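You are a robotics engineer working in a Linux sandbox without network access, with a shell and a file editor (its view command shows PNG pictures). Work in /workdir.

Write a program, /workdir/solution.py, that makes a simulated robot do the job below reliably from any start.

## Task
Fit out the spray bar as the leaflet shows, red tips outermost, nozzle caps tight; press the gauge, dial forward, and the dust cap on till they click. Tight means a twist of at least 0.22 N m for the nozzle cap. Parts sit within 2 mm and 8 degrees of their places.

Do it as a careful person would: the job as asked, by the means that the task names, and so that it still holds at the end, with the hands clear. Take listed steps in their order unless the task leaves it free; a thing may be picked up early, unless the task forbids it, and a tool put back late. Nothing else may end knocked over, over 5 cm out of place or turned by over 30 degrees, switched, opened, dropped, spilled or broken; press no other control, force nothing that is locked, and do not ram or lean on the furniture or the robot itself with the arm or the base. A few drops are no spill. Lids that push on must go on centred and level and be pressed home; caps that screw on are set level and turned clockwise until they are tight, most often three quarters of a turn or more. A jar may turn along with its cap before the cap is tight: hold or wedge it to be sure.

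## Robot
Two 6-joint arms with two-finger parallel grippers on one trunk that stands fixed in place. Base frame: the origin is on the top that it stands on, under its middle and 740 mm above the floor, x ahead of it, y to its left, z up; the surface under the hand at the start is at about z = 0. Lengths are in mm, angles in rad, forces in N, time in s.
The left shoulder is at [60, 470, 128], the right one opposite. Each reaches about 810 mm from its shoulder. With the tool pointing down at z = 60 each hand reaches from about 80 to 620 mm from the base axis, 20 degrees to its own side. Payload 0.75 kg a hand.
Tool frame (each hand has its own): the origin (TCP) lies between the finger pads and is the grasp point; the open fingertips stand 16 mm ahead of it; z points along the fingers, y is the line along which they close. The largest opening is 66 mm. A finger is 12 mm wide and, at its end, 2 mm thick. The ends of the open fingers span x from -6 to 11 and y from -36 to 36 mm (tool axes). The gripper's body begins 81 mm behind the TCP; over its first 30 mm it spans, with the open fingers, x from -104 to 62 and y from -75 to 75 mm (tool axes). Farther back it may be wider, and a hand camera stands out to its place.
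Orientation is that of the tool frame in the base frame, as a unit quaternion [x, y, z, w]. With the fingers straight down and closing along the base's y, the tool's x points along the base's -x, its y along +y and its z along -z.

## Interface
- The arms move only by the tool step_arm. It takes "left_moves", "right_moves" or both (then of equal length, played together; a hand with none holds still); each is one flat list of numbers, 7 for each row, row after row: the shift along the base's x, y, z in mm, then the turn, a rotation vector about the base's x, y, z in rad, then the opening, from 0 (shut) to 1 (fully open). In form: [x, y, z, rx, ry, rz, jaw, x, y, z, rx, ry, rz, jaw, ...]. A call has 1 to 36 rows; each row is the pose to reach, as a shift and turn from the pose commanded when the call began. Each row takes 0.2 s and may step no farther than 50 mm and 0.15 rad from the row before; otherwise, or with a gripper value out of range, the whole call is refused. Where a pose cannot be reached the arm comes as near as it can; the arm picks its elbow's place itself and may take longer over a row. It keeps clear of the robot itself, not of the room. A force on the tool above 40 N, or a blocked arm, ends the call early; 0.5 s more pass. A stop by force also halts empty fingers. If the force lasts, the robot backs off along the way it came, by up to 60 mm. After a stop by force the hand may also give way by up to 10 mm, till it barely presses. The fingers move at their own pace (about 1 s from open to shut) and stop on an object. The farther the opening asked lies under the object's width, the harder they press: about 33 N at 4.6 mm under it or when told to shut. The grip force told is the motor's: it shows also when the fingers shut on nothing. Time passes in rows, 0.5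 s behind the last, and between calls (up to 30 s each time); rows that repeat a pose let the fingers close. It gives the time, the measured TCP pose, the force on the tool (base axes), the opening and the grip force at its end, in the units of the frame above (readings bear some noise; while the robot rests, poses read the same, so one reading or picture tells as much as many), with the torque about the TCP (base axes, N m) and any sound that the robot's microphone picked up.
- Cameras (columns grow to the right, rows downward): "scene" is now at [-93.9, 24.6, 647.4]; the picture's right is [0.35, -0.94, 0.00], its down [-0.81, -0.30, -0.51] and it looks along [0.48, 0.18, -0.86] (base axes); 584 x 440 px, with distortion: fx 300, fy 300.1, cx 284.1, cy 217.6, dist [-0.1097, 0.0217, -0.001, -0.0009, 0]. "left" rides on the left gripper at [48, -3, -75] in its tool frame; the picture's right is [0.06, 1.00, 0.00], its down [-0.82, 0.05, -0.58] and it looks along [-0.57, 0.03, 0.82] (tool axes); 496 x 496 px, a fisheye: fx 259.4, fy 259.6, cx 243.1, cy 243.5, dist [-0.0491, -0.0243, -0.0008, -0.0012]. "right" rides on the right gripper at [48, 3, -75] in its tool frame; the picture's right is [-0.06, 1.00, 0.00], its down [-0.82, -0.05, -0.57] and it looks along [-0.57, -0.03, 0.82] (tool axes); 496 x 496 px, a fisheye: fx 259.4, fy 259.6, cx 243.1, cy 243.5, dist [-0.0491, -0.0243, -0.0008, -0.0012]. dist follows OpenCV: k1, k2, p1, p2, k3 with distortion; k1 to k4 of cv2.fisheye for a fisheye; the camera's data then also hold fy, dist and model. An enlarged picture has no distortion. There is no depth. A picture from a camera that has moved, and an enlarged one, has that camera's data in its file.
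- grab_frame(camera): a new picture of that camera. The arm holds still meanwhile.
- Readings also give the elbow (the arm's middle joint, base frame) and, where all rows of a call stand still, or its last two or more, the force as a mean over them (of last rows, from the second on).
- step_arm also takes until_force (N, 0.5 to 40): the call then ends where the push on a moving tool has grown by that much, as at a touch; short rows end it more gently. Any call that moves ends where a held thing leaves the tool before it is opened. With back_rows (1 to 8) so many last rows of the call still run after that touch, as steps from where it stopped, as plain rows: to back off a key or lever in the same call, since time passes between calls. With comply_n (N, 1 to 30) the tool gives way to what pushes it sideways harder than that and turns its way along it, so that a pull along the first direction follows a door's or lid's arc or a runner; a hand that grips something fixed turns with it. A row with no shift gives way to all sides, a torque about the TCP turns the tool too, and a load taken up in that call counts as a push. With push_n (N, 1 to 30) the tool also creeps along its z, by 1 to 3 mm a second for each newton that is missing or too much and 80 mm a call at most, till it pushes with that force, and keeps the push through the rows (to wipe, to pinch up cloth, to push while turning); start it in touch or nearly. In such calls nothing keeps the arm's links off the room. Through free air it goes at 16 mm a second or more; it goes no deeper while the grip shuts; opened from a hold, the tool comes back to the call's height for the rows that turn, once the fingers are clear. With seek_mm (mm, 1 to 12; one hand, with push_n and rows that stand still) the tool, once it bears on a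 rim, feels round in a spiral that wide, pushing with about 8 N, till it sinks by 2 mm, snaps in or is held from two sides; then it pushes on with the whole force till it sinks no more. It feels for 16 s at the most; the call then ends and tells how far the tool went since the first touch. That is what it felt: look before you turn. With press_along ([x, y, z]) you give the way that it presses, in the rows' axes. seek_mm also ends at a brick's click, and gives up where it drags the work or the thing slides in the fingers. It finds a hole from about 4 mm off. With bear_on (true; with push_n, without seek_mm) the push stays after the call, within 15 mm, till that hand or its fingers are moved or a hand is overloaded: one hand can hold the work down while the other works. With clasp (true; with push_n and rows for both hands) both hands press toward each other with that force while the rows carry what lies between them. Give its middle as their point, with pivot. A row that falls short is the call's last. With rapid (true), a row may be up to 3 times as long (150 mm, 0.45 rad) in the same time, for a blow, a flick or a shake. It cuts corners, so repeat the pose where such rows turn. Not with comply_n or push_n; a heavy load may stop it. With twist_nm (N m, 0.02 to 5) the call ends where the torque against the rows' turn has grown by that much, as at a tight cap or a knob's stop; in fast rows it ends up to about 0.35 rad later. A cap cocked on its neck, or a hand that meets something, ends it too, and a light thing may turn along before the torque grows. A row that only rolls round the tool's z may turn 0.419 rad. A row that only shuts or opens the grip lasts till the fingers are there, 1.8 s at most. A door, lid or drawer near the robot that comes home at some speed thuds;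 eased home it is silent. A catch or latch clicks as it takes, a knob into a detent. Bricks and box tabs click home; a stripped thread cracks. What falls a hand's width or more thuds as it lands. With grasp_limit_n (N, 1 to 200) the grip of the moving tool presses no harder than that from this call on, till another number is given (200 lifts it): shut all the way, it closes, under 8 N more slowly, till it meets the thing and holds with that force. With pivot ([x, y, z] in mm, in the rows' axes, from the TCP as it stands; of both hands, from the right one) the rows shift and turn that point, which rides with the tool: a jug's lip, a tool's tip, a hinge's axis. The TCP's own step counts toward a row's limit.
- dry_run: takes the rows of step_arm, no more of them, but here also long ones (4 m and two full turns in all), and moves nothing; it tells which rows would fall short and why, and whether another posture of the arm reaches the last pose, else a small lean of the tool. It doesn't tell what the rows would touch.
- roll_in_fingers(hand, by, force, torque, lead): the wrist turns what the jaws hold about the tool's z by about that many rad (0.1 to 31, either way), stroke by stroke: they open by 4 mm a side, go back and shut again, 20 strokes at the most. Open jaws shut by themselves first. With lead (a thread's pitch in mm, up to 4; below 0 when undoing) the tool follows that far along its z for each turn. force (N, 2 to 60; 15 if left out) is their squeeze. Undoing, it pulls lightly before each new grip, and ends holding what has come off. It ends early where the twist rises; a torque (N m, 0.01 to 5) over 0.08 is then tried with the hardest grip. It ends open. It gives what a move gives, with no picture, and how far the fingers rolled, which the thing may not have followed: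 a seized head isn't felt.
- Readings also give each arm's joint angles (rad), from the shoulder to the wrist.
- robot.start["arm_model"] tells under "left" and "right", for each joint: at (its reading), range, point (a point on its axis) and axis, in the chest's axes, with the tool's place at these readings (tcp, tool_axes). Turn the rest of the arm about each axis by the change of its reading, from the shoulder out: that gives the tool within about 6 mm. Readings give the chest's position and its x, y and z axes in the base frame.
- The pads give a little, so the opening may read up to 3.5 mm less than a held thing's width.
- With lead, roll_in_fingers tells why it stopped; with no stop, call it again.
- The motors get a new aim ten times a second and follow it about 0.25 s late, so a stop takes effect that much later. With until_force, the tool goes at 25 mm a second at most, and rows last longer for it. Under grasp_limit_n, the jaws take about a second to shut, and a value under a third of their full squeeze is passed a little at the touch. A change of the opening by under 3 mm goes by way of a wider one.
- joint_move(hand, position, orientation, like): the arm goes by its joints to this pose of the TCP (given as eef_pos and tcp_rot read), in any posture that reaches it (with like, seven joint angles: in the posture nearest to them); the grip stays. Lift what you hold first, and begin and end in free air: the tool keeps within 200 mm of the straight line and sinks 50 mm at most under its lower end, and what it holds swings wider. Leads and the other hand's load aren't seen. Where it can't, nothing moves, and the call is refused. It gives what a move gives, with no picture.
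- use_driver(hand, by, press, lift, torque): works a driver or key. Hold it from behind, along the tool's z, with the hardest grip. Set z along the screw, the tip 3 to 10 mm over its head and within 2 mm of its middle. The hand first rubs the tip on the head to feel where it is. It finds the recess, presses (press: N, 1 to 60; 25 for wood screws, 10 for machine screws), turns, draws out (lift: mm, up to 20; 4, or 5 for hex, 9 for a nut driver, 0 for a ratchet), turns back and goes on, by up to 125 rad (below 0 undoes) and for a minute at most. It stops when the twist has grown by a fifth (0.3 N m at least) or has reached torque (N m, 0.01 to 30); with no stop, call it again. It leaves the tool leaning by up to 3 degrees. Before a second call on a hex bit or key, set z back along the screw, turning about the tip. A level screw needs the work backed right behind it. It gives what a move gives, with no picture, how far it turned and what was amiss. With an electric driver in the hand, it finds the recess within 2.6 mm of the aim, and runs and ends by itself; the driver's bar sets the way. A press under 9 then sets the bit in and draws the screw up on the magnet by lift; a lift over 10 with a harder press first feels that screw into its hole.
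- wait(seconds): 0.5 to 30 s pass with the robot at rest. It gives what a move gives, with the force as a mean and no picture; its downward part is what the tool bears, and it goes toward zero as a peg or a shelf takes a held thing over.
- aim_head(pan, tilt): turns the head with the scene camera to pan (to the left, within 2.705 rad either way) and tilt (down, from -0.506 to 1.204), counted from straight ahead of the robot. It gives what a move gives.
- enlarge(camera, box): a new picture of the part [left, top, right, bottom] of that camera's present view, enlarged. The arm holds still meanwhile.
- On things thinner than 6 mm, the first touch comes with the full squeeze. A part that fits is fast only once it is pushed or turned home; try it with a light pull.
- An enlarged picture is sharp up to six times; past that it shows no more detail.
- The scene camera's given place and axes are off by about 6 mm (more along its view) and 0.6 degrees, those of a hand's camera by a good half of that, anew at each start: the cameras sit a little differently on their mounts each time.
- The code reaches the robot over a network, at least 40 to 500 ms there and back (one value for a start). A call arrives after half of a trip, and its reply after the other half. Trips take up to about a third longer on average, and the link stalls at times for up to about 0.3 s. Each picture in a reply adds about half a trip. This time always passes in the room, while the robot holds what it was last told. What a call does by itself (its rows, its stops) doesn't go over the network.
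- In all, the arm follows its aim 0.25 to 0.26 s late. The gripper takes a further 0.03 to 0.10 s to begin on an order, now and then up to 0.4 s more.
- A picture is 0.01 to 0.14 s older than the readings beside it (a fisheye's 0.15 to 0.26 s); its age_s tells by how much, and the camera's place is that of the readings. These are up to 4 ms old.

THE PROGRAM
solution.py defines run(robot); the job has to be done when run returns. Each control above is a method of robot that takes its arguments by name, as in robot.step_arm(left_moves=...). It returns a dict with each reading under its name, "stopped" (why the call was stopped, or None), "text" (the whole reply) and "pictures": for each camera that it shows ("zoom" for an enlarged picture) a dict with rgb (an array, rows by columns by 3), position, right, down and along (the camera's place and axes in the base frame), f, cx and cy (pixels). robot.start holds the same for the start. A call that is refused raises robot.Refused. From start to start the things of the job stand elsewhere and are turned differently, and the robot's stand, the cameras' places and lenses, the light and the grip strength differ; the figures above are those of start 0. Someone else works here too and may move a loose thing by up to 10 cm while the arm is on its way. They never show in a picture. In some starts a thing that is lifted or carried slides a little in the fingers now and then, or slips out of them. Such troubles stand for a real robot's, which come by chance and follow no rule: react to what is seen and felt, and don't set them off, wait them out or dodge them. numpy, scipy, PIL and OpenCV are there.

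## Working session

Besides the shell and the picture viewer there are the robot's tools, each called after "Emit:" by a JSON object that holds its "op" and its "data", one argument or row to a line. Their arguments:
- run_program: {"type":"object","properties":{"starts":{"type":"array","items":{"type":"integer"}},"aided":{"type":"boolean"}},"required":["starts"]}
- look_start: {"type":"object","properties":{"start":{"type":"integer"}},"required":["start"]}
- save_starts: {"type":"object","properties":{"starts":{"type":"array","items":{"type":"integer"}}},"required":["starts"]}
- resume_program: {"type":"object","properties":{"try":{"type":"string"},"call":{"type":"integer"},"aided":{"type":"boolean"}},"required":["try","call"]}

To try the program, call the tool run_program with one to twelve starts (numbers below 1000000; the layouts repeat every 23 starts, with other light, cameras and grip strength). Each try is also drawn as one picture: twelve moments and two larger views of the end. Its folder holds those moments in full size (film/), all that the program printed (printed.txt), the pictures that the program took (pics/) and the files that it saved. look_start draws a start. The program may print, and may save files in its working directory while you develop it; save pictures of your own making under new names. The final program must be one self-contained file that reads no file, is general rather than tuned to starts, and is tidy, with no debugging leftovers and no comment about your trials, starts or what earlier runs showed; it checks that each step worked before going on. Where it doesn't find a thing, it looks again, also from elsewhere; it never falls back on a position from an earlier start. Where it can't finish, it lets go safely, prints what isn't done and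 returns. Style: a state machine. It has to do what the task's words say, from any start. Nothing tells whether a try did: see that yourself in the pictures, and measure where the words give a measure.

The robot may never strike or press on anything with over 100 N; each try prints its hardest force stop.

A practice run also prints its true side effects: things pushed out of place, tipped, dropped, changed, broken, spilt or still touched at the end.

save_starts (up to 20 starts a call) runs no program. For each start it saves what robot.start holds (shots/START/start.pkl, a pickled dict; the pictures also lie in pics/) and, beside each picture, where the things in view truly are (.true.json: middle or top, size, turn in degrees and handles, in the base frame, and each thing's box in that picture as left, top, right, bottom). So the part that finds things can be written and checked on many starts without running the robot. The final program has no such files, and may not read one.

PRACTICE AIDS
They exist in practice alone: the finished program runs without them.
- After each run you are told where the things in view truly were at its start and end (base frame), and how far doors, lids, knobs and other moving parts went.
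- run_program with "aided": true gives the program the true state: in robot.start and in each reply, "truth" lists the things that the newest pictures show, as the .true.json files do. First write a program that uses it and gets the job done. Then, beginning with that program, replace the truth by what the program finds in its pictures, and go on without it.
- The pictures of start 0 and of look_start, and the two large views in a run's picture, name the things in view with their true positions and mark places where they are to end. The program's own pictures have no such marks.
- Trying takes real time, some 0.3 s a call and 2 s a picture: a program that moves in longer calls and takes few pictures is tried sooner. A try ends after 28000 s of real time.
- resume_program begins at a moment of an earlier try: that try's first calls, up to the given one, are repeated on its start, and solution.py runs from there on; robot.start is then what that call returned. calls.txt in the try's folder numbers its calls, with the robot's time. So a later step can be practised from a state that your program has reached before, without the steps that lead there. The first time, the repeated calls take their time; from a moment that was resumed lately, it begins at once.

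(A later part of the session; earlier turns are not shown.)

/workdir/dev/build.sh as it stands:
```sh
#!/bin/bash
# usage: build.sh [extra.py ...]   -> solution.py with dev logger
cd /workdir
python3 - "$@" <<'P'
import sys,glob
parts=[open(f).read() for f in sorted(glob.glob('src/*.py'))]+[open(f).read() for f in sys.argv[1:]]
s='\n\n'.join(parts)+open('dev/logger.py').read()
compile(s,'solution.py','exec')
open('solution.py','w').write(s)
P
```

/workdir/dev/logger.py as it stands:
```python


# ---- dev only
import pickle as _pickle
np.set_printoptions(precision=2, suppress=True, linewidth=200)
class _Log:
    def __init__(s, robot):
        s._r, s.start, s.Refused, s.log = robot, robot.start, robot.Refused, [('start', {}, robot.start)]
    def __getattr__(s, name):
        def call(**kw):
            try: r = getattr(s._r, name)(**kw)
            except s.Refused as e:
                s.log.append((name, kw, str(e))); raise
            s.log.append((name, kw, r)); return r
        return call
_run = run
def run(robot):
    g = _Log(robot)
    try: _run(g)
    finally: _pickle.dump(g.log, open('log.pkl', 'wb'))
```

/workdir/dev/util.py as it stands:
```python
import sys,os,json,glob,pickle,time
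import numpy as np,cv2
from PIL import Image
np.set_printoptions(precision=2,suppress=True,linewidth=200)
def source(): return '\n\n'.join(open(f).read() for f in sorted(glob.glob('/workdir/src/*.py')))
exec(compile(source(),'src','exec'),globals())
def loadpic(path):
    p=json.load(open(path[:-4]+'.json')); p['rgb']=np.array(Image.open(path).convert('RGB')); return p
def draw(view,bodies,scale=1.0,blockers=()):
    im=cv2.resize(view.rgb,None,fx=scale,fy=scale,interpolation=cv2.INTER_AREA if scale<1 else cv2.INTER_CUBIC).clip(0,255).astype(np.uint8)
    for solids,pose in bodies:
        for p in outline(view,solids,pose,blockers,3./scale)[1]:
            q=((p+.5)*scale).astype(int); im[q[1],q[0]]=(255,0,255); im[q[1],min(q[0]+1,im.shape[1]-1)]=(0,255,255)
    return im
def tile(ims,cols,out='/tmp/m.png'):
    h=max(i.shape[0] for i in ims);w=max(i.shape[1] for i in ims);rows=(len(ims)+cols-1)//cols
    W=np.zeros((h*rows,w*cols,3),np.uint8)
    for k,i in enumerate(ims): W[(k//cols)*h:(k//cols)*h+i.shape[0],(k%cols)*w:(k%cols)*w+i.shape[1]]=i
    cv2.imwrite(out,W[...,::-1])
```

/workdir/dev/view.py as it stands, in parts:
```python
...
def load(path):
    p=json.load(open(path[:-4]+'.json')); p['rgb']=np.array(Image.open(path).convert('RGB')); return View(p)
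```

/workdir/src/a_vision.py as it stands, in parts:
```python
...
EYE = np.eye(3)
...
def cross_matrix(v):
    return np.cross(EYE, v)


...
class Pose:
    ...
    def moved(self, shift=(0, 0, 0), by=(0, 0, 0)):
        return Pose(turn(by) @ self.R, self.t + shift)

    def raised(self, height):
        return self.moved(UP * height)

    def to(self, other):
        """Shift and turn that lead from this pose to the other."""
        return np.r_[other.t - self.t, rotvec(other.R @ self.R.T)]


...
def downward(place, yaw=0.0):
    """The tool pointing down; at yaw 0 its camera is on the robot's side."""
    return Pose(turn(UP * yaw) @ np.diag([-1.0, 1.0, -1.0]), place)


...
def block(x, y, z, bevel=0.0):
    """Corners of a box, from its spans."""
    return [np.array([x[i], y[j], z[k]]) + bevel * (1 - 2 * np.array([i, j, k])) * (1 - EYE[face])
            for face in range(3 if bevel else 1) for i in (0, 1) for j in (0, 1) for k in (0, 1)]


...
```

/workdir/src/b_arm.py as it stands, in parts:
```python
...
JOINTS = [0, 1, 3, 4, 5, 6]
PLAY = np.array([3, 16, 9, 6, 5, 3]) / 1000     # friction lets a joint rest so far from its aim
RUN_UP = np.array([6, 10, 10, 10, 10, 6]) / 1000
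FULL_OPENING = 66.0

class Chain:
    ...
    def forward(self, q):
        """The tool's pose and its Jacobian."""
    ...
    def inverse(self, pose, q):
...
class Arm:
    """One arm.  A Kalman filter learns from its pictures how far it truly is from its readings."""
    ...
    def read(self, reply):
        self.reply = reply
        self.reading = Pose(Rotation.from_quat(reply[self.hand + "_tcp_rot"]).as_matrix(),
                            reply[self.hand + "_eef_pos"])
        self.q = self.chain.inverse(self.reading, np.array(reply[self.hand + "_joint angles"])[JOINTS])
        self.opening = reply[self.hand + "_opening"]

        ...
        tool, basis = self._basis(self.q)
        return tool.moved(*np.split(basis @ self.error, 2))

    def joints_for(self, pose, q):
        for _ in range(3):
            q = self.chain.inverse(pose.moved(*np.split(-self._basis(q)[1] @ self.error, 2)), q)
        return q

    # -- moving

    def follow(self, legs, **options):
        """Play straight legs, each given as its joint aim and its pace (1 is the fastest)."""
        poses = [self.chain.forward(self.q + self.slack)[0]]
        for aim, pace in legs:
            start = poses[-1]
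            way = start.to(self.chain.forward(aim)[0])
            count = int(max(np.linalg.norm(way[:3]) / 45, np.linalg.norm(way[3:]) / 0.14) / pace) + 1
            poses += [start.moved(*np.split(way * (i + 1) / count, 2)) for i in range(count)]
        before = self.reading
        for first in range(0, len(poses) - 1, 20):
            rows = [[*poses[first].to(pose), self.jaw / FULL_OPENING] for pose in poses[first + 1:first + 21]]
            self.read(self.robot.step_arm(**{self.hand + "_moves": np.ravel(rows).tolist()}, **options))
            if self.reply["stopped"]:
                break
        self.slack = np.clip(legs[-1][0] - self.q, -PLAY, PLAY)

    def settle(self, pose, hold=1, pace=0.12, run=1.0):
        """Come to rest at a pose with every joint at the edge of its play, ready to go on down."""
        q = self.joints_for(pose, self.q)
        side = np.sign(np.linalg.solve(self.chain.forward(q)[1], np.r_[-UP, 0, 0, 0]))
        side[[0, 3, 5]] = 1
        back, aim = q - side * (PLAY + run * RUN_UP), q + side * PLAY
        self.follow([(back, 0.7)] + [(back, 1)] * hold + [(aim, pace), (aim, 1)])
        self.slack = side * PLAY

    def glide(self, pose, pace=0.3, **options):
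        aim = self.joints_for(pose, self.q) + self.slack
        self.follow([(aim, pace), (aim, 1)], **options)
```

```bash
cd /workdir; head -56 runs/007_start0/printed.txt | cut -c1-120; python3 - <<'E'
import re,numpy as np
np.set_printoptions(precision=2,suppress=True)
for s in range(3):
    L=open(f'runs/007_start{s}/printed.txt').read().split('\n')
    cur=None;D={}
    for l in L:
        if l.startswith('['): cur=l;k=0;continue
        m=re.findall(r'\[([^\]]*)\]',l)
        if not m: continue
        v=np.array(m[0].split(),float);k+=1
        tag=l.split()[0]
        if tag=='settle' and k<=4:
            if k==1 and '1 0.12' in cur: print(s,cur,'first',v,m[2]);continue
            D.setdefault(cur.split(']')[1],[]).append(v)
        elif tag.startswith('glide'): D.setdefault(l.split('[')[0],[]).append(v)
    for k,v in D.items(): print(s,k,np.sqrt((np.array(v)**2).mean(0)))
E
```

```text
[300, 258, 150] 1 0.12 1
 settle [-4.62 -0.53 -4.8 ] [0.34 0.57 0.23] dq [ 9.49  1.9  14.6   2.31 -5.06 12.83] 4.1 None
 settle [0.15 0.94 0.33] [-0.11 -0.23 -0.34] dq [-1.85 -4.68  4.01 -1.16 -3.65 -7.53] 6.5 None
 settle [ 0.21 -1.07 -0.45] [0.11 0.34 0.34] dq [ 0.51  6.87 -6.06  2.61  5.    5.81] 8.9 None
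 settle [-0.14 -0.64 -0.52] [ 0.   -0.11 -0.23] dq [ 2.62  0.54  1.21 -1.38 -3.24 -1.  ] 11.3 None
[300, 258, 150] 0 0.3 1
 settle [-1.1   1.14  0.12] [0.11 0.23 0.23] dq [-1.14 -2.4   2.24  1.22  4.47  2.53] 12.9 None
 settle [ 0.   -1.56  0.04] [ 0.   -0.11 -0.23] dq [ 4.44  2.32 -2.72 -1.38 -1.09  0.83] 14.5 None
 settle [ 1.27  1.39 -0.31] [-0.   -0.11  0.23] dq [-5.06 -0.54  1.68 -1.37 -2.64 -0.68] 16.1 None
 settle [-0.59 -0.04  0.69] [-0.11 -0.   -0.34] dq [ 0.37 -2.78  0.67  1.56  0.8  -6.05] 17.8 None
[300, 258, 150] 1 0.3 2
 settle [ 0.77 -0.17  0.76] [ 0.11 -0.23  0.11] dq [ 1.38  0.46 -3.14 -4.34  1.09  4.56] 19.8 None
 settle [ 0.13  0.38 -0.83] [-0.23  0.34  0.11] dq [-5.52  1.46  1.26  7.24 -0.84 -5.52] 21.9 None
 settle [-0.88  0.07 -0.63] [-0.11 -0.11  0.11] dq [ 1.53 -3.45  6.06  0.18 -5.44  3.48] 23.9 None
 settle [1.34 0.23 1.41] [0.34 0.11 0.  ] dq [ -1.26   4.95 -10.39  -3.34  10.87  -0.37] 26.2 None
[300, 258, 150] 1 0.06 1
 settle [ 0.07 -0.33 -1.25] [-0.23 -0.34  0.11] dq [  1.27  -2.51   7.16  -1.1  -11.79   3.58] 29.3 None
 settle [ 0.24 -0.76  0.22] [-0.    0.34  0.  ] dq [-1.19  4.82 -6.16  4.13  5.83 -2.31] 32.5 None
 settle [-1.29  1.12 -0.45] [-0.11 -0.23 -0.34] dq [ 0.8  -7.79 10.21 -1.21 -6.75 -4.87] 35.7 None
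 settle [ 0.26 -0.75  0.86] [0.23 0.   0.11] dq [ 3.07  3.12 -6.45 -3.08  5.99  5.9 ] 38.9 None
 wait [ 0.16 -0.55  0.46] [0.23 0.11 0.  ] dq [ 2.    3.77 -5.78 -1.72  6.16  2.47] 40.7 None
 settle [ 1.26 -0.25 -0.04] [ 0.11 -0.   -0.  ] dq [-1.06  4.42 -4.79 -1.56  1.69 -0.63] 43.1 None
 glide 0.1 [-1.2  0.2  0.7] [0.11 0.11 0.  ] dq [ 2.12 -2.3   0.14 -0.17  4.98  2.17] 45.3 None
 glide5 [-0.6  0.2 -0.2] [-0.  0.  0.] dq [ 0.77 -1.57  2.53  0.   -0.96  0.77] 46.7 None
 settle [ 0.06  0.05 -1.84] [-0.11 -0.   -0.  ] dq [-1.16  0.93  5.36  1.57 -7.61 -1.62] 49.4 None
 glide 0.3 [-0.9 -0.1  1.3] [-0.   -0.11  0.  ] dq [ 2.93 -4.42  0.4  -1.43  2.52  3.45] 50.7 None
 glide5 [ 0.3 -0.1 -0.2] [ 0.    0.11 -0.  ] dq [-1.21  2.1  -1.69  1.43  1.1  -1.75] 51.9 None
[300, -26, 150] 1 0.12 1
 settle [ -1.49  -1.04 -13.68] [1.15 0.46 0.34] dq [ 3.77 18.63 11.6  -1.43 -8.74  9.54] 58.5 None
 settle [ 0.23 -1.2  -2.05] [ 0.    0.11 -0.23] dq [-0.08  7.92 -7.8   1.82  0.76 -3.77] 60.7 None
 settle [0.08 0.21 5.83] [-0.11 -0.46  0.34] dq [  2.     0.55 -20.89  -6.51  15.08   6.58] 62.9 None
 settle [ 0.83  1.07 -6.73] [ 0.23  0.46 -0.11] dq [ -4.16  -3.43  29.26   5.51 -18.71  -5.25] 65.2 None
[300, -26, 150] 0 0.3 1
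 settle [-0.28 -0.91  0.47] [ 0.   -0.23 -0.11] dq [ 2.48  3.52 -8.15 -3.66  2.9  -0.18] 66.8 None
 settle [ 0.06 -0.3  -1.6 ] [0.23 0.23 0.23] dq [ -0.55   8.7  -10.79   1.91   7.42   3.79] 68.4 None
 settle [-1.35 -0.04  1.17] [-0.11  0.   -0.23] dq [ 1.93 -5.59  6.42  0.88 -2.62 -1.93] 70.0 None
 settle [1.92 0.16 4.25] [-0.46 -0.11  0.11] dq [ -3.89  -1.3  -11.95   1.75   5.18  -1.58] 71.7 None
[300, -26, 150] 1 0.3 2
 settle [-0.98  0.57 -1.48] [ 0.46 -0.11 -0.34] dq [ 3.08  0.53  4.05 -5.36  1.76 -3.83] 73.5 None
 settle [ 0.05 -0.08  0.22] [-0.23  0.11  0.34] dq [-1.31 -3.38  5.58  3.59 -4.93  5.31] 75.3 None
 settle [-0.84 -0.83  4.34] [-0.23 -0.34 -0.23] dq [  3.35   0.16 -15.02  -3.75   8.66  -1.4 ] 77.1 None
 settle [ 2.21  0.05 -3.51] [0.11 0.34 0.34] dq [-5.26 10.08 -7.04  4.61  1.38  1.61] 78.9 None
[300, -26, 150] 1 0.06 1
 settle [-1.23  0.38 -2.04] [ 0.11 -0.11 -0.11] dq [  2.67  -8.21  22.18  -2.71 -13.05   0.23] 81.7 None
 settle [0.8  0.53 0.5 ] [-0. -0.  0.] dq [-1.73 -0.3  -1.12 -0.    1.42 -1.73] 84.7 None
 settle [-1.71 -0.98  5.54] [-0.46 -0.34 -0.  ] dq [ 4.28 -6.4  -6.82 -1.97  3.41  3.91] 87.5 None
 settle [ 1.59  1.12 -8.12] [ 0.69  0.46 -0.  ] dq [-4.18 10.12  8.67  1.93 -4.49 -3.91] 90.3 None
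 wait [ 1.19  1.02 -7.12] [ 0.57  0.34 -0.  ] dq [-3.12  6.54 11.92  1.02 -6.84 -2.98] 92.0 None
 settle [ 0.39 -0.78  1.08] [-0.23  0.23  0.11] dq [ -1.95   5.16 -13.21   5.42   6.19   0.93] 94.2 None
 glide 0.1 [-1.3  0.9 -0.3] [ 0.34  0.11 -0.  ] dq [ 1.71 -0.88  2.63 -0.8   4.51  1.66] 96.5 None
 glide5 [ 0.4 -0.7  1.9] [-0.23 -0.    0.  ] dq [-0.73  1.06 -8.28  1.74  3.63 -0.62] 97.9 None
 settle [ 0.29 -0.08  2.48] [-0.34 -0.34 -0.11] dq [ 0.6  -7.6   5.73 -2.81 -6.15 -1.83] 100.1 None
 glide 0.3 [-1.6  0.5 -5.7] [ 0.57  0.34 -0.11] dq [ 1.85  5.35  9.22  1.04 -2.95 -0.08] 101.5 None
 glide5 [ 0.1 -0.5  0.6] [-0.   -0.11 -0.  ] dq [ 0.88  2.   -5.66 -1.8   2.8   0.82] 102.8 None
[130, 250, 90] 1 0.12 1
 settle [-1.79  4.95  3.64] [-0.46 -0.34  0.  ] dq [  3.9  -32.06  13.84  -3.79   8.79   5.69] 110.1 None
0 [300, 258, 150] 1 0.12 1 first [-4.62 -0.53 -4.8 ]  9.49  1.9  14.6   2.31 -5.06 12.83
0 [300, -26, 150] 1 0.12 1 first [ -1.49  -1.04 -13.68]  3.77 18.63 11.6  -1.43 -8.74  9.54
0 [130, 250, 90] 1 0.12 1 first [-1.79  4.95  3.64]   3.9  -32.06  13.84  -3.79   8.79   5.69
0  1 0.12 1 [0.74 0.77 3.07]
0  0 0.3 1 [1.   0.79 1.43]
0  1 0.3 2 [0.99 0.45 1.76]
0  1 0.06 1 [0.95 0.74 2.96]
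0  glide 0.1  [1.02 0.53 0.5 ]
0  glide5  [0.37 0.42 0.85]
0  glide 0.3  [1.21 0.41 3.38]
1 [300, 258, 150] 1 0.12 1 first [-3.92  0.97 -4.5 ]  7.13 -0.96 16.72 -2.08 -5.96  5.72
1 [300, -26, 150] 1 0.12 1 first [  0.91  -0.24 -11.18] -0.11 23.   -5.02 -3.33  2.64  7.33
1 [130, 250, 90] 1 0.12 1 first [-2.99  3.95 -2.16]  6.07 -5.93 13.46  1.63  1.3   1.28
1  1 0.12 1 [0.44 0.67 0.94]
1  0 0.3 1 [0.63 0.62 1.01]
1  1 0.3 2 [0.71 0.76 2.4 ]
1  1 0.06 1 [0.56 0.6  2.29]
1  glide 0.1  [1.24 0.76 0.62]
1  glide5  [0.27 0.39 0.55]
1  glide 0.3  [0.65 0.47 0.4 ]
2 [300, 258, 150] 1 0.12 1 first [-1.62  1.17 -4.8 ]  1.77  2.59 13.8  -1.96 -9.43  0.32
2 [300, -26, 150] 1 0.12 1 first [-0.89  0.76 -6.18]   0.81  -2.57  25.7    0.1  -14.18   0.82
2 [130, 250, 90] 1 0.12 1 first [-2.99  4.05  5.54]  13.19 -40.47  13.83  -7.74   7.83  14.81
2  1 0.12 1 [0.52 0.52 0.48]
2  0 0.3 1 [0.71 0.7  2.19]
2  1 0.3 2 [0.81 0.87 2.81]
2  1 0.06 1 [0.85 0.68 3.85]
2  glide 0.1  [0.59 0.66 0.83]
2  glide5  [0.31 0.55 0.43]
2  glide 0.3  [0.38 1.02 0.52]
```

```bash
cd /workdir; python3 -c "import matplotlib; print(matplotlib.__version__)"; sed -n '/^def run/,$p' runs/005_start0/solution.py | head -50
```

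```text
def run(robot):
    g=Rig(robot)
    def look(h,targets,half=50):
        v=View(g.call('grab_frame',camera=h)['pictures'][h])
        if h=='left':
            v.t=v.t+[2,9,10]; v.R=Rot.from_rotvec(np.radians([.3,2.4,1.4])).as_matrix()@v.R
        for T in targets:
            u=np.clip(v.project(T),half,495-half)
            g.call('enlarge',camera=h,box=[int(u[0]-half),int(u[1]-half),int(u[0]+half),int(u[1]+half)])
    h='left'
    G,P1,P2,P3,P4,D=[[300,344,70],[300,274,70],[300,202,70],[301,128,70],[302,56,70],[302,-13,70]]
    for p,yaw,T,half in (([300,265,110],0,[P1,G,P2],60),([225,265,100],0,[P1,G,P2],50),([140,265,70],0,[P1,G,P2,[211,378,9],[207,147,10]],42),
          ([300,335,110],0,[G,P1],60),([300,330,110],-1.57,[G,P1,P2],60),([180,120,60],0,[[207,147,10],P3,P4,D,[227,48,10]],42),([110,140,55],0,[[207,147,10],[227,48,10],[145,171,20]],42),([220,10,100],0,[D,P4,[250,-83,9],[227,48,10]],42),
          ([285,0,110],0,[D,P4],60),([300,445,110],0,[[435,455,38]],60),([405,455,115],0,[[435,455,50]],100),([330,385,60],0,[[435,455,38]],65),([211,370,50],0,[[211,378,9]],55),([300,378,130],3.0,[[211,378,9]],42)):
        if yaw>2: continue
        q=g.pos(h); 
        if np.linalg.norm(q[:2]-p[:2])>15: 
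            g.goto(h,[q[0],q[1],130],g.rot(h)); g.goto(h,[p[0],p[1],130],down(yaw))
        g.goto(h,p,down(yaw),it=2)
        look(h,T,half)
    g.goto(h,[250,420,150],down(0))
    h='right'
    for p,T in (([314,-160,55],[[314,-151,9],[244,-155,9]]),([210,-150,55],[[314,-151,9],[244,-155,9]]),([130,-160,55],[[314,-151,9],[244,-155,9],[136,-132,9]])):
        g.goto(h,p,down(0),it=2); look(h,T,60)
    g.save()Traceback (most recent call last):
  File "<string>", line 1, in <module>
    import matplotlib; print(matplotlib.__version__)
    ^^^^^^^^^^^^^^^^^
ModuleNotFoundError: No module named 'matplotlib'
```

```bash
cd /workdir; cat > dev/plot.py <<'E'
import numpy as np,cv2
COL=[(200,0,0),(0,150,0),(0,0,220),(200,120,0),(160,0,160),(0,160,160),(90,90,90)]
def plot(series,title='',w=440,h=330,lines=True):
    im=np.full((h,w,3),255,np.uint8)
    X=np.concatenate([np.asarray(s[0],float) for s in series]);Y=np.concatenate([np.asarray(s[1],float) for s in series])
    x0,x1,y0,y1=X.min(),X.max()+1e-9,Y.min(),Y.max()+1e-9
    f=lambda x,y:(int(45+(x-x0)/(x1-x0)*(w-55)),int(h-22-(y-y0)/(y1-y0)*(h-45)))
    for t in np.linspace(0,1,5):
        x,y=x0+t*(x1-x0),y0+t*(y1-y0)
        cv2.line(im,f(x,y0),f(x,y1),(225,)*3);cv2.line(im,f(x0,y),f(x1,y),(225,)*3)
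        cv2.putText(im,'%.3g'%x,(f(x,y0)[0]-15,h-6),0,.38,(0,0,0));cv2.putText(im,'%.3g'%y,(1,f(x0,y)[1]+4),0,.38,(0,0,0))
    for k,s in enumerate(series):
        P=[f(x,y) for x,y in zip(*s[:2])]
        for i,p in enumerate(P):
            cv2.circle(im,p,2,COL[k%7],-1)
            if i and lines: cv2.line(im,P[i-1],p,COL[k%7],1,cv2.LINE_AA)
    cv2.putText(im,title,(50,14),0,.45,(0,0,0))
    return im
E
cat > dev/e2.py <<'E'
def run(robot):
    rng=np.random.default_rng(1)
    a=Arm(robot,'left'); out=[]
    a.glide(downward([300,90,150]),1)
    cmd=[a.q.copy()]; q0=a.q.copy()
    def rows(qs,tag):
        p0=a.chain.forward(cmd[0])[0]
        r=[[*p0.to(a.chain.forward(q)[0]),1.0] for q in qs]
        a.read(robot.step_arm(left_moves=np.ravel(r).tolist())); cmd[0]=qs[-1]
        out.append((tag,qs[-1]-q0,a.q-q0,a.reading.t,a.reply['clock'],a.reply['left_wrist_force'],a.reply['left_moment']))
    amp=np.array([12,30,24,18,18,12])/1000
    tri=np.r_[np.arange(0,15),np.arange(15,-15,-1),np.arange(-15,15),np.arange(15,-15,-1),np.arange(-15,1)]/15
    for t in tri: rows([q0+t*amp],'ramp')
    for name,n,mult,per in (('d12',12,2.5,1),('d24',24,2.5,1),('d12s',12,2.0,2),('d12b',12,4,1),('d6',6,2.5,1)):
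        for k in range(6):
            rows([q0+rng.choice([-1,1],6)*amp]*2,'kick')
            rows([q0+(-1)**i*(n-i)/n*mult*PLAY for i in range(n) for _ in range(per)]+[q0],name)
    for k in range(3):
        rows([q0+amp*(-1)**k]*2,'creep')
        for j in range(4): rows([cmd[0]]*(1+3*j),'creep')
    for k in range(8):
        rows([q0-amp*1.5]*2+[q0-amp*.75,q0,q0],'same')
    _pickle.dump(out,open('out.pkl','wb'))
E
dev/build.sh dev/e2.py
```

```text
(no output)
```

Emit:
{"op": "run_program", "data": {
  "starts": [0],
  "aided": true
}}

```text
start 0: the program crashed; ended at 154 s after 136 calls; force stops 0; side effects: none; picture: runs/008_start0/film.png
truly, at the start (base frame, mm): blue strainer middle [95.0, 313.0, 16.0], turned -71.0 degrees; blue strainer middle [112.0, 266.0, 16.0], turned -71.0 degrees; blue strainer middle [128.0, 219.0, 16.0], turned -71.0 degrees; blue strainer middle [145.0, 171.0, 16.0], turned -71.0 degrees; red cone tip middle [207.0, 147.0, 10.0], turned -57.0 degrees; yellow cone tip middle [71.0, 85.0, 10.0], turned -64.0 degrees; yellow cone tip middle [244.0, -155.0, 10.0], turned -68.0 degrees; red cone tip middle [227.0, 48.0, 10.0], turned -79.0 degrees; nozzle cap middle [136.0, -132.0, 9.0], turned -85.0 degrees; nozzle cap middle [250.0, -83.0, 9.0], turned -102.0 degrees; nozzle cap middle [386.0, -30.0, 9.0], turned -71.0 degrees; nozzle cap middle [314.0, -151.0, 9.0], turned -117.0 degrees; pressure gauge middle [435.0, 455.0, 38.0], turned -81.0 degrees; orange dust cap middle [211.0, 378.0, 9.0], turned -79.0 degrees; strainer rack middle [120.0, 242.0, 7.0], turned -71.0 degrees; leaflet middle [614.0, 394.0, 133.0], turned -98.0 degrees
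truly, at the end (base frame, mm): blue strainer middle [95.0, 313.0, 16.0], turned -71.0 degrees; blue strainer middle [112.0, 266.0, 16.0], turned -71.0 degrees; blue strainer middle [128.0, 219.0, 16.0], turned -71.0 degrees; blue strainer middle [145.0, 171.0, 16.0], turned -71.0 degrees; red cone tip middle [207.0, 147.0, 10.0], turned -57.0 degrees; yellow cone tip middle [71.0, 85.0, 10.0], turned -64.0 degrees; yellow cone tip middle [244.0, -155.0, 10.0], turned -68.0 degrees; red cone tip middle [227.0, 48.0, 10.0], turned -79.0 degrees; nozzle cap middle [136.0, -132.0, 9.0], turned -85.0 degrees; nozzle cap middle [250.0, -83.0, 9.0], turned -102.0 degrees; nozzle cap middle [386.0, -30.0, 9.0], turned -71.0 degrees; nozzle cap middle [314.0, -151.0, 9.0], turned -117.0 degrees; pressure gauge middle [435.0, 455.0, 38.0], turned -81.0 degrees; orange dust cap middle [211.0, 378.0, 9.0], turned -79.0 degrees; strainer rack middle [120.0, 242.0, 7.0], turned -71.0 degrees; leaflet middle [614.0, 394.0, 133.0], turned -98.0 degrees
Traceback (most recent call last):
  File "solution.py", line 568, in run
    try: _run(g)
         ~~~~^^^
  File "solution.py", line 543, in run
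    rows([q0+(-1)**i*(n-i)/n*mult*PLAY for i in range(n) for _ in range(per)]+[q0],name)
    ~~~~^^^^^^^^^^^^^^^^^^^^^^^^^^^^^^^^^^^^^^^^^^^^^^^^^^^^^^^^^^^^^^^^^^^^^^^^^^^^^^^^
  File "solution.py", line 535, in rows
    a.read(robot.step_arm(left_moves=np.ravel(r).tolist())); cmd[0]=qs[-1]
           ~~~~~~~~~~~~~~^^^^^^^^^^^^^^^^^^^^^^^^^^^^^^^^^
  File "solution.py", line 560, in call
    try: r = getattr(s._r, name)(**kw)
             ~~~~~~~~~~~~~~~~~~~^^^^^^
Refused: row 2 steps farther than a row can; nothing moved
```

```bash
cd /workdir/dev; cat > an10.py <<'E'
from util import *
from plot import plot
out=pickle.load(open(sys.argv[1]+'/out.pkl','rb'))
R=[o for o in out if o[0]=='ramp']
C=1000*np.array([o[1] for o in R]);Q=1000*np.array([o[2] for o in R])
cuts=[0,16,46,76,106,len(R)]
tile([plot([(C[max(a-1,0):b,j],Q[max(a-1,0):b,j]) for a,b in zip(cuts,cuts[1:])],'J%d'%j) for j in range(6)],3)
for name in ('d12','d24','d12s','d12b','d6','same'):
    Q=1000*np.array([o[2] for o in out if o[0]==name]);P=np.array([o[3] for o in out if o[0]==name])
    print(name,Q.mean(0),Q.std(0),P.std(0))
for o in out:
    if o[0]=='creep': print(1000*o[2],o[3],o[4])
E
python3 an10.py ../runs/008_start0
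```

```text
Traceback (most recent call last):
  File "/workdir/dev/an10.py", line 3, in <module>
    out=pickle.load(open(sys.argv[1]+'/out.pkl','rb'))
                    ~~~~^^^^^^^^^^^^^^^^^^^^^^^^^^^^^
FileNotFoundError: [Errno 2] No such file or directory: '../runs/008_start0/out.pkl'
```

View /tmp/m.png

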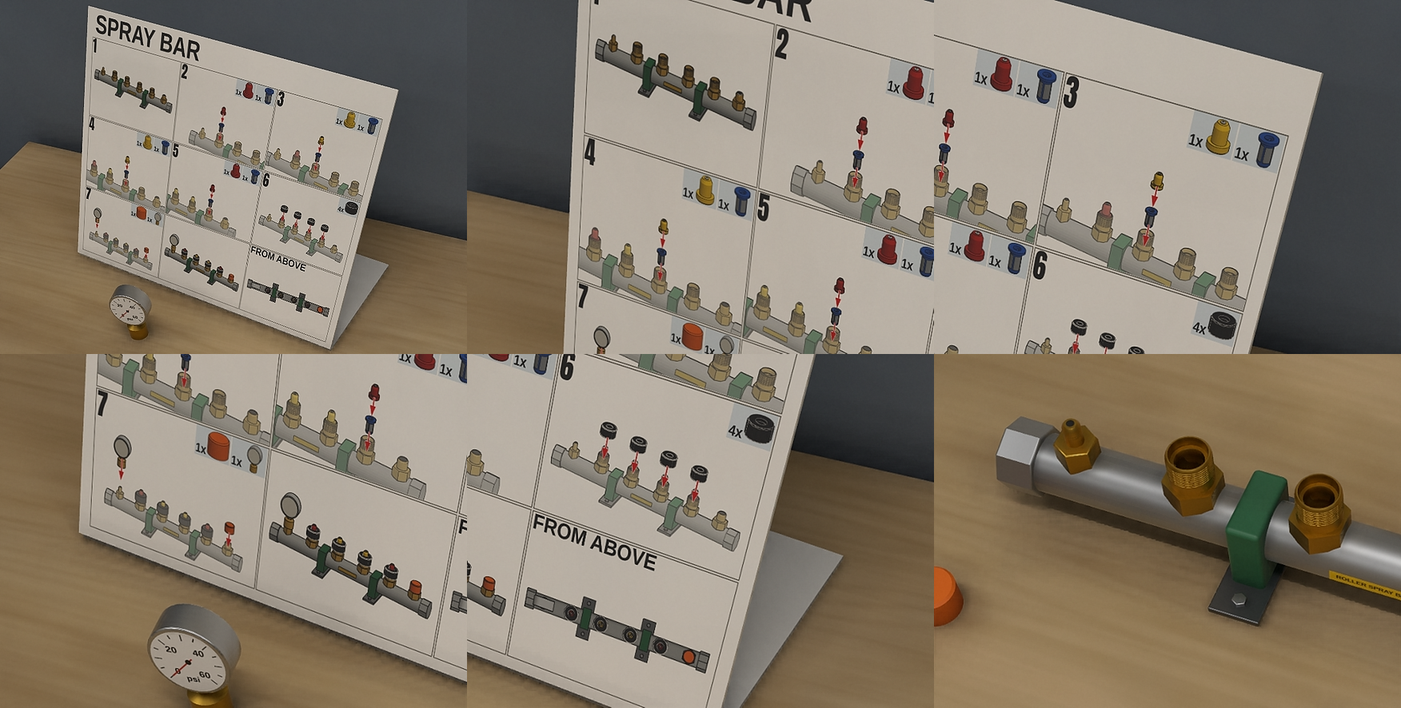

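```bash
cd /workdir/dev; cat > an10.py <<'E'
from util import *
from plot import plot
L=pickle.load(open(sys.argv[1]+'/log.pkl','rb'))
class R_: start=L[0][2]
a=Arm(R_,'left'); a.read(L[1][2]); q0=a.q.copy(); cmd=a.reading; qc=q0
out=[]
for n,k,r in L[2:]:
    if isinstance(r,str): break
    row=np.reshape(k['left_moves'],(-1,7))
    cmd=cmd.moved(row[-1,:3],row[-1,3:6]); qc=a.chain.inverse(cmd,qc); a.read(r)
    out.append((len(row),qc-q0,a.q-q0,a.reading.t,r['clock']))
R=out[:121]
C=1000*np.array([o[1] for o in R]);Q=1000*np.array([o[2] for o in R])
cuts=[0,16,46,76,106,len(R)]
tile([plot([(C[max(a-1,0):b,j],Q[max(a-1,0):b,j]) for a,b in zip(cuts,cuts[1:])],'J%d'%j) for j in range(6)],3)
for o in out[121:]: print(o[0],1000*o[1],1000*o[2],o[3])
E
python3 an10.py ../runs/008_start0
```

```text
2 [-12.  30.  24.  18. -18. -12.] [ -4.06  30.66   6.7   15.58 -20.51  -2.89] [296.7  93.6 131.7]
13 [ 0.  0.  0. -0. -0.  0.] [  2.14  31.2  -16.59   0.45  -0.17   6.1 ] [297.9  92.1 138.3]
2 [ 12.  30. -24. -18.  18. -12.] [ 11.69  32.24 -30.92 -15.85  12.48  -3.87] [297.6  90.6 142.1]
13 [ 0.  0. -0. -0. -0.  0.] [  4.56  26.95 -16.23  -1.25   2.65   4.78] [296.9  92.3 140.1]
2 [-12.  30. -24. -18.  18.  12.] [ -6.28  35.59 -36.25 -19.07  19.52  12.56] [304.9  95.3 142.2]
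13 [ 0.  0. -0. -0. -0.  0.] [  2.97  32.86 -21.17  -1.27   1.68   5.2 ] [298.3  91.4 138.9]
2 [-12. -30.  24.  18.  18.  12.] [-7.16 13.25 -0.62 14.83 13.03 14.47] [295.3  98.6 141.7]
13 [ 0.  0. -0. -0. -0.  0.] [  6.84  21.35 -20.29  -2.49   6.82   9.22] [296.3  91.8 143.8]
2 [ 12. -30. -24.  18. -18. -12.] [ 15.59  17.81 -41.01  13.42 -13.29   1.47] [295.   80.4 151.6]
13 [ 0.  0.  0. -0. -0.  0.] [  3.07  21.03 -16.78  -3.17   0.87   9.6 ] [298.   92.5 142.9]
2 [-12. -30.  24. -18. -18. -12.] [ -5.43  15.98  -3.92 -18.57  -9.49  -4.22] [303.1  97.2 141.4]
13 [ 0.  0. -0. -0. -0.  0.] [  3.2   17.78 -13.56  -2.12  -0.81   5.56] [297.5  92.8 143.4]
2 [ 12. -30.  24. -18. -18.  12.] [ 15.5   13.46   2.27 -18.35 -12.66  20.75] [294.7  93.  140.7]
```

View /tmp/m.png

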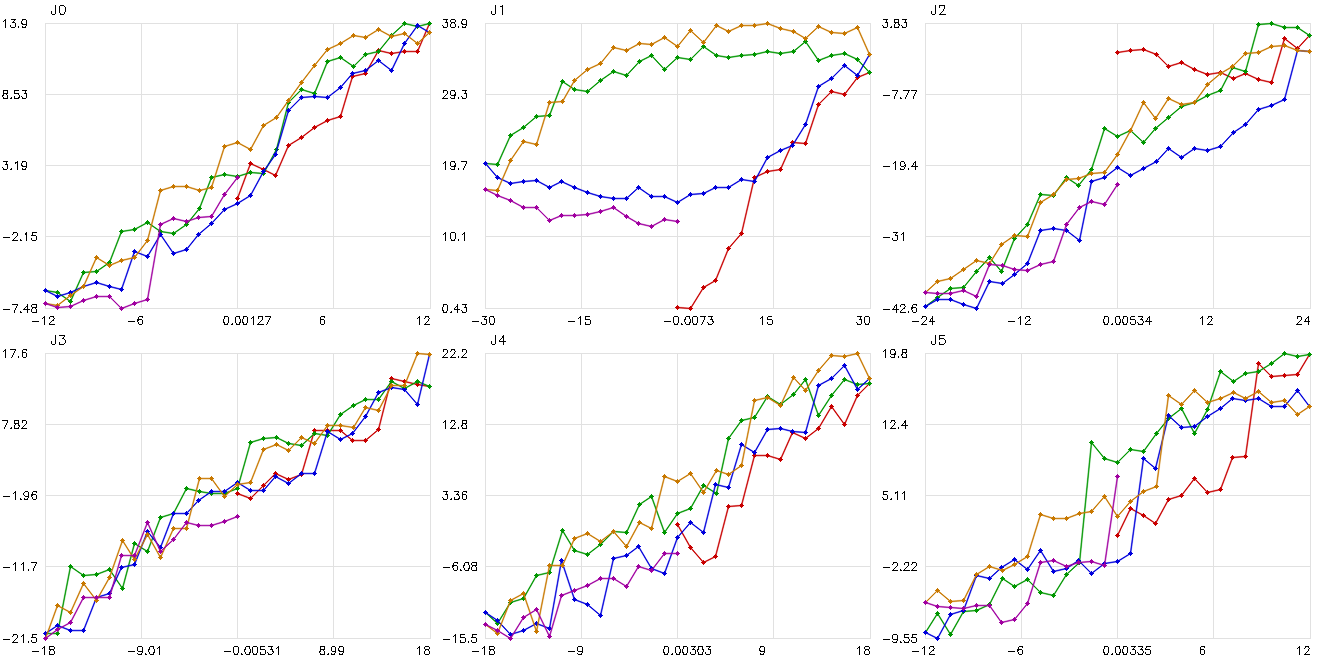

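```bash
cd /workdir; python3 - <<'E'
s=open('src/b_arm.py').read()
s=s[:s.index("    # -- moving")]
s=s.replace('''PLAY = np.array([3, 16, 9, 6, 5, 3]) / 1000     # friction lets a joint rest so far from its aim
RUN_UP = np.array([6, 10, 10, 10, 10, 6]) / 1000
''','''LEAST_STEP = np.array([5, 12, 3, 0, 0, 10]) / 1000    # a joint is left alone for less than this
''')
s+='''    # -- moving

    def _play(self, q):
        """How far from its aim friction lets each joint rest."""
        reach = np.linalg.norm((self.chain.forward(q)[0].t - self.shoulder)[:2])
        return (np.array([1.5, 0, 3, 1, 2.5, 2]) + reach * np.array([0, 0.048, 0.005, 0, 0, 0])) / 1000

    def follow(self, legs, **options):
        """Play straight legs, each given as its joint aim and its pace (1 is the fastest)."""
        poses = [self.chain.forward(self.q + self.slack)[0]]
        for aim, pace in legs:
            start = poses[-1]
            way = start.to(self.chain.forward(aim)[0])
            count = int(max(np.linalg.norm(way[:3]) / 45, np.linalg.norm(way[3:]) / 0.14) / pace) + 1
            poses += [start.moved(*np.split(way * (i + 1) / count, 2)) for i in range(count)]
        for first in range(0, len(poses) - 1, 20):
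            rows = [[*poses[first].to(pose), self.jaw / FULL_OPENING] for pose in poses[first + 1:first + 21]]
            self.read(self.robot.step_arm(**{self.hand + "_moves": np.ravel(rows).tolist()}, **options))
            if self.reply["stopped"]:
                break
        play = self._play(self.q)
        self.slack = np.clip(legs[-1][0] - self.q, -play, play)

    def move(self, pose, pace=0.3, lead=0.0, hold=0, **options):
        """Go straight to a pose; the wrist makes up for joints whose step is too small to take."""
        goal = self.joints_for(pose, self.q)
        still = np.abs(goal - self.q) < LEAST_STEP
        weights = np.block([[EYE, -cross_matrix(lead * pose.R[:, 2])], [0 * EYE, 20 * EYE]])
        slope = weights @ self.chain.forward(goal)[1]
        goal[~still] += np.linalg.lstsq(slope[:, ~still], slope[:, still] @ (goal - self.q)[still], rcond=None)[0]
        goal[still] = self.q[still]
        slack = np.where(np.abs(goal - self.q) > 0.001, np.sign(goal - self.q) * self._play(goal), self.slack)
        slack[1] *= not still[1]
        legs = [(self.q + slack, 1)] if np.abs(goal - self.q).max() > 0.02 else []
        self.follow(legs + [(goal + slack, pace)] * (1 + hold), **options)
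'''
open('src/b_arm.py','w').write(s)
E
cat > dev/e3.py <<'E'
def run(robot):
    rng=np.random.default_rng(1)
    a=Arm(robot,'left'); f=open('e3.txt','w')
    def show(tag,p):
        e=p.to(a.tool); print(tag,e[:3],np.degrees(e[3:]),a.reply['clock'],file=f,flush=True); return e
    for place in ([300,258,125],[300,42,125],[130,250,70],[300,-26,125],[300,186,125]):
        a.move(downward([*place[:2],180]),1)
        for k in range(4):
            hold=k%2
            p=downward(place+rng.normal(0,3,3))
            print('#',place,hold,file=f)
            for i in range(7):
                a.move(p,.3,0,hold); e=show(' trim%d'%i,p)
                if np.hypot(*e[:2])<.45 and abs(e[2])<1.5: break
            p=p.raised(-8);a.move(p,.1,0,hold); show(' down',p)
            a.read(robot.wait(seconds=1.0)); show(' wait',p)
            p=p.raised(20);a.move(p,.3,0,hold); show(' up',p)
            p=p.raised(30);a.move(p,1,0,hold); show(' upp',p)
E
dev/build.sh dev/e3.py
```

```text
(no output)
```

Emit:
{"op": "run_program", "data": {
  "starts": [0,3],
  "aided": true
}}

```text
start 0: the program ran to its end; ended at 259 s after 181 calls; force stops 0; side effects: none; picture: runs/009_start0/film.png
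truly, at the start (base frame, mm): blue strainer middle [95.0, 313.0, 16.0], turned -71.0 degrees; blue strainer middle [112.0, 266.0, 16.0], turned -71.0 degrees; blue strainer middle [128.0, 219.0, 16.0], turned -71.0 degrees; blue strainer middle [145.0, 171.0, 16.0], turned -71.0 degrees; red cone tip middle [207.0, 147.0, 10.0], turned -57.0 degrees; yellow cone tip middle [71.0, 85.0, 10.0], turned -64.0 degrees; yellow cone tip middle [244.0, -155.0, 10.0], turned -68.0 degrees; red cone tip middle [227.0, 48.0, 10.0], turned -79.0 degrees; nozzle cap middle [136.0, -132.0, 9.0], turned -85.0 degrees; nozzle cap middle [250.0, -83.0, 9.0], turned -102.0 degrees; nozzle cap middle [386.0, -30.0, 9.0], turned -71.0 degrees; nozzle cap middle [314.0, -151.0, 9.0], turned -117.0 degrees; pressure gauge middle [435.0, 455.0, 38.0], turned -81.0 degrees; orange dust cap middle [211.0, 378.0, 9.0], turned -79.0 degrees; strainer rack middle [120.0, 242.0, 7.0], turned -71.0 degrees; leaflet middle [614.0, 394.0, 133.0], turned -98.0 degrees
truly, at the end (base frame, mm): blue strainer middle [95.0, 313.0, 16.0], turned -71.0 degrees; blue strainer middle [112.0, 266.0, 16.0], turned -71.0 degrees; blue strainer middle [128.0, 219.0, 16.0], turned -71.0 degrees; blue strainer middle [145.0, 171.0, 16.0], turned -71.0 degrees; red cone tip middle [207.0, 147.0, 10.0], turned -57.0 degrees; yellow cone tip middle [71.0, 85.0, 10.0], turned -64.0 degrees; yellow cone tip middle [244.0, -155.0, 10.0], turned -68.0 degrees; red cone tip middle [227.0, 48.0, 10.0], turned -79.0 degrees; nozzle cap middle [136.0, -132.0, 9.0], turned -85.0 degrees; nozzle cap middle [250.0, -83.0, 9.0], turned -102.0 degrees; nozzle cap middle [386.0, -30.0, 9.0], turned -71.0 degrees; nozzle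 cap middle [314.0, -151.0, 9.0], turned -117.0 degrees; pressure gauge middle [435.0, 455.0, 38.0], turned -81.0 degrees; orange dust cap middle [211.0, 378.0, 9.0], turned -79.0 degrees; strainer rack middle [120.0, 242.0, 7.0], turned -71.0 degrees; leaflet middle [614.0, 394.0, 133.0], turned -98.0 degrees

start 3: the program ran to its end; ended at 224 s after 184 calls; force stops 0; side effects: none; picture: runs/009_start3/film.png
truly, at the start (base frame, mm): blue strainer middle [171.0, 287.0, 16.0], turned -58.0 degrees; blue strainer middle [197.0, 245.0, 16.0], turned -58.0 degrees; blue strainer middle [223.0, 202.0, 16.0], turned -58.0 degrees; blue strainer middle [250.0, 160.0, 16.0], turned -58.0 degrees; red cone tip middle [128.0, 92.0, 10.0], turned -94.0 degrees; yellow cone tip middle [71.0, 62.0, 10.0], turned -112.0 degrees; yellow cone tip middle [163.0, -76.0, 10.0], turned -84.0 degrees; red cone tip middle [179.0, 87.0, 10.0], turned -78.0 degrees; nozzle cap middle [196.0, -171.0, 9.0], turned -93.0 degrees; nozzle cap middle [337.0, -77.0, 9.0], turned -111.0 degrees; nozzle cap middle [323.0, -185.0, 9.0], turned -117.0 degrees; nozzle cap middle [295.0, -243.0, 9.0], turned -94.0 degrees; pressure gauge middle [443.0, 396.0, 38.0], turned -115.0 degrees; orange dust cap middle [271.0, 442.0, 9.0], turned -60.0 degrees; leaflet middle [596.0, 375.0, 133.0], turned -86.0 degrees; strainer rack middle [210.0, 223.0, 7.0], turned -58.0 degrees
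truly, at the end (base frame, mm): blue strainer middle [171.0, 287.0, 16.0], turned -58.0 degrees; blue strainer middle [197.0, 245.0, 16.0], turned -58.0 degrees; blue strainer middle [223.0, 202.0, 16.0], turned -58.0 degrees; blue strainer middle [250.0, 160.0, 16.0], turned -58.0 degrees; red cone tip middle [128.0, 92.0, 10.0], turned -94.0 degrees; yellow cone tip middle [71.0, 62.0, 10.0], turned -112.0 degrees; yellow cone tip middle [163.0, -76.0, 10.0], turned -84.0 degrees; red cone tip middle [179.0, 87.0, 10.0], turned -78.0 degrees; nozzle cap middle [196.0, -171.0, 9.0], turned -93.0 degrees; nozzle cap middle [337.0, -77.0, 9.0], turned -111.0 degrees; nozzle cap middle [323.0, -185.0, 9.0], turned -117.0 degrees; nozzle cap middle [295.0, -243.0, 9.0], turned -94.0 degrees; pressure gauge middle [443.0, 396.0, 38.0], turned -115.0 degrees; orange dust cap middle [271.0, 442.0, 9.0], turned -60.0 degrees; strainer rack middle [210.0, 223.0, 7.0], turned -58.0 degrees; leaflet middle [596.0, 375.0, 133.0], turned -86.0 degrees
```

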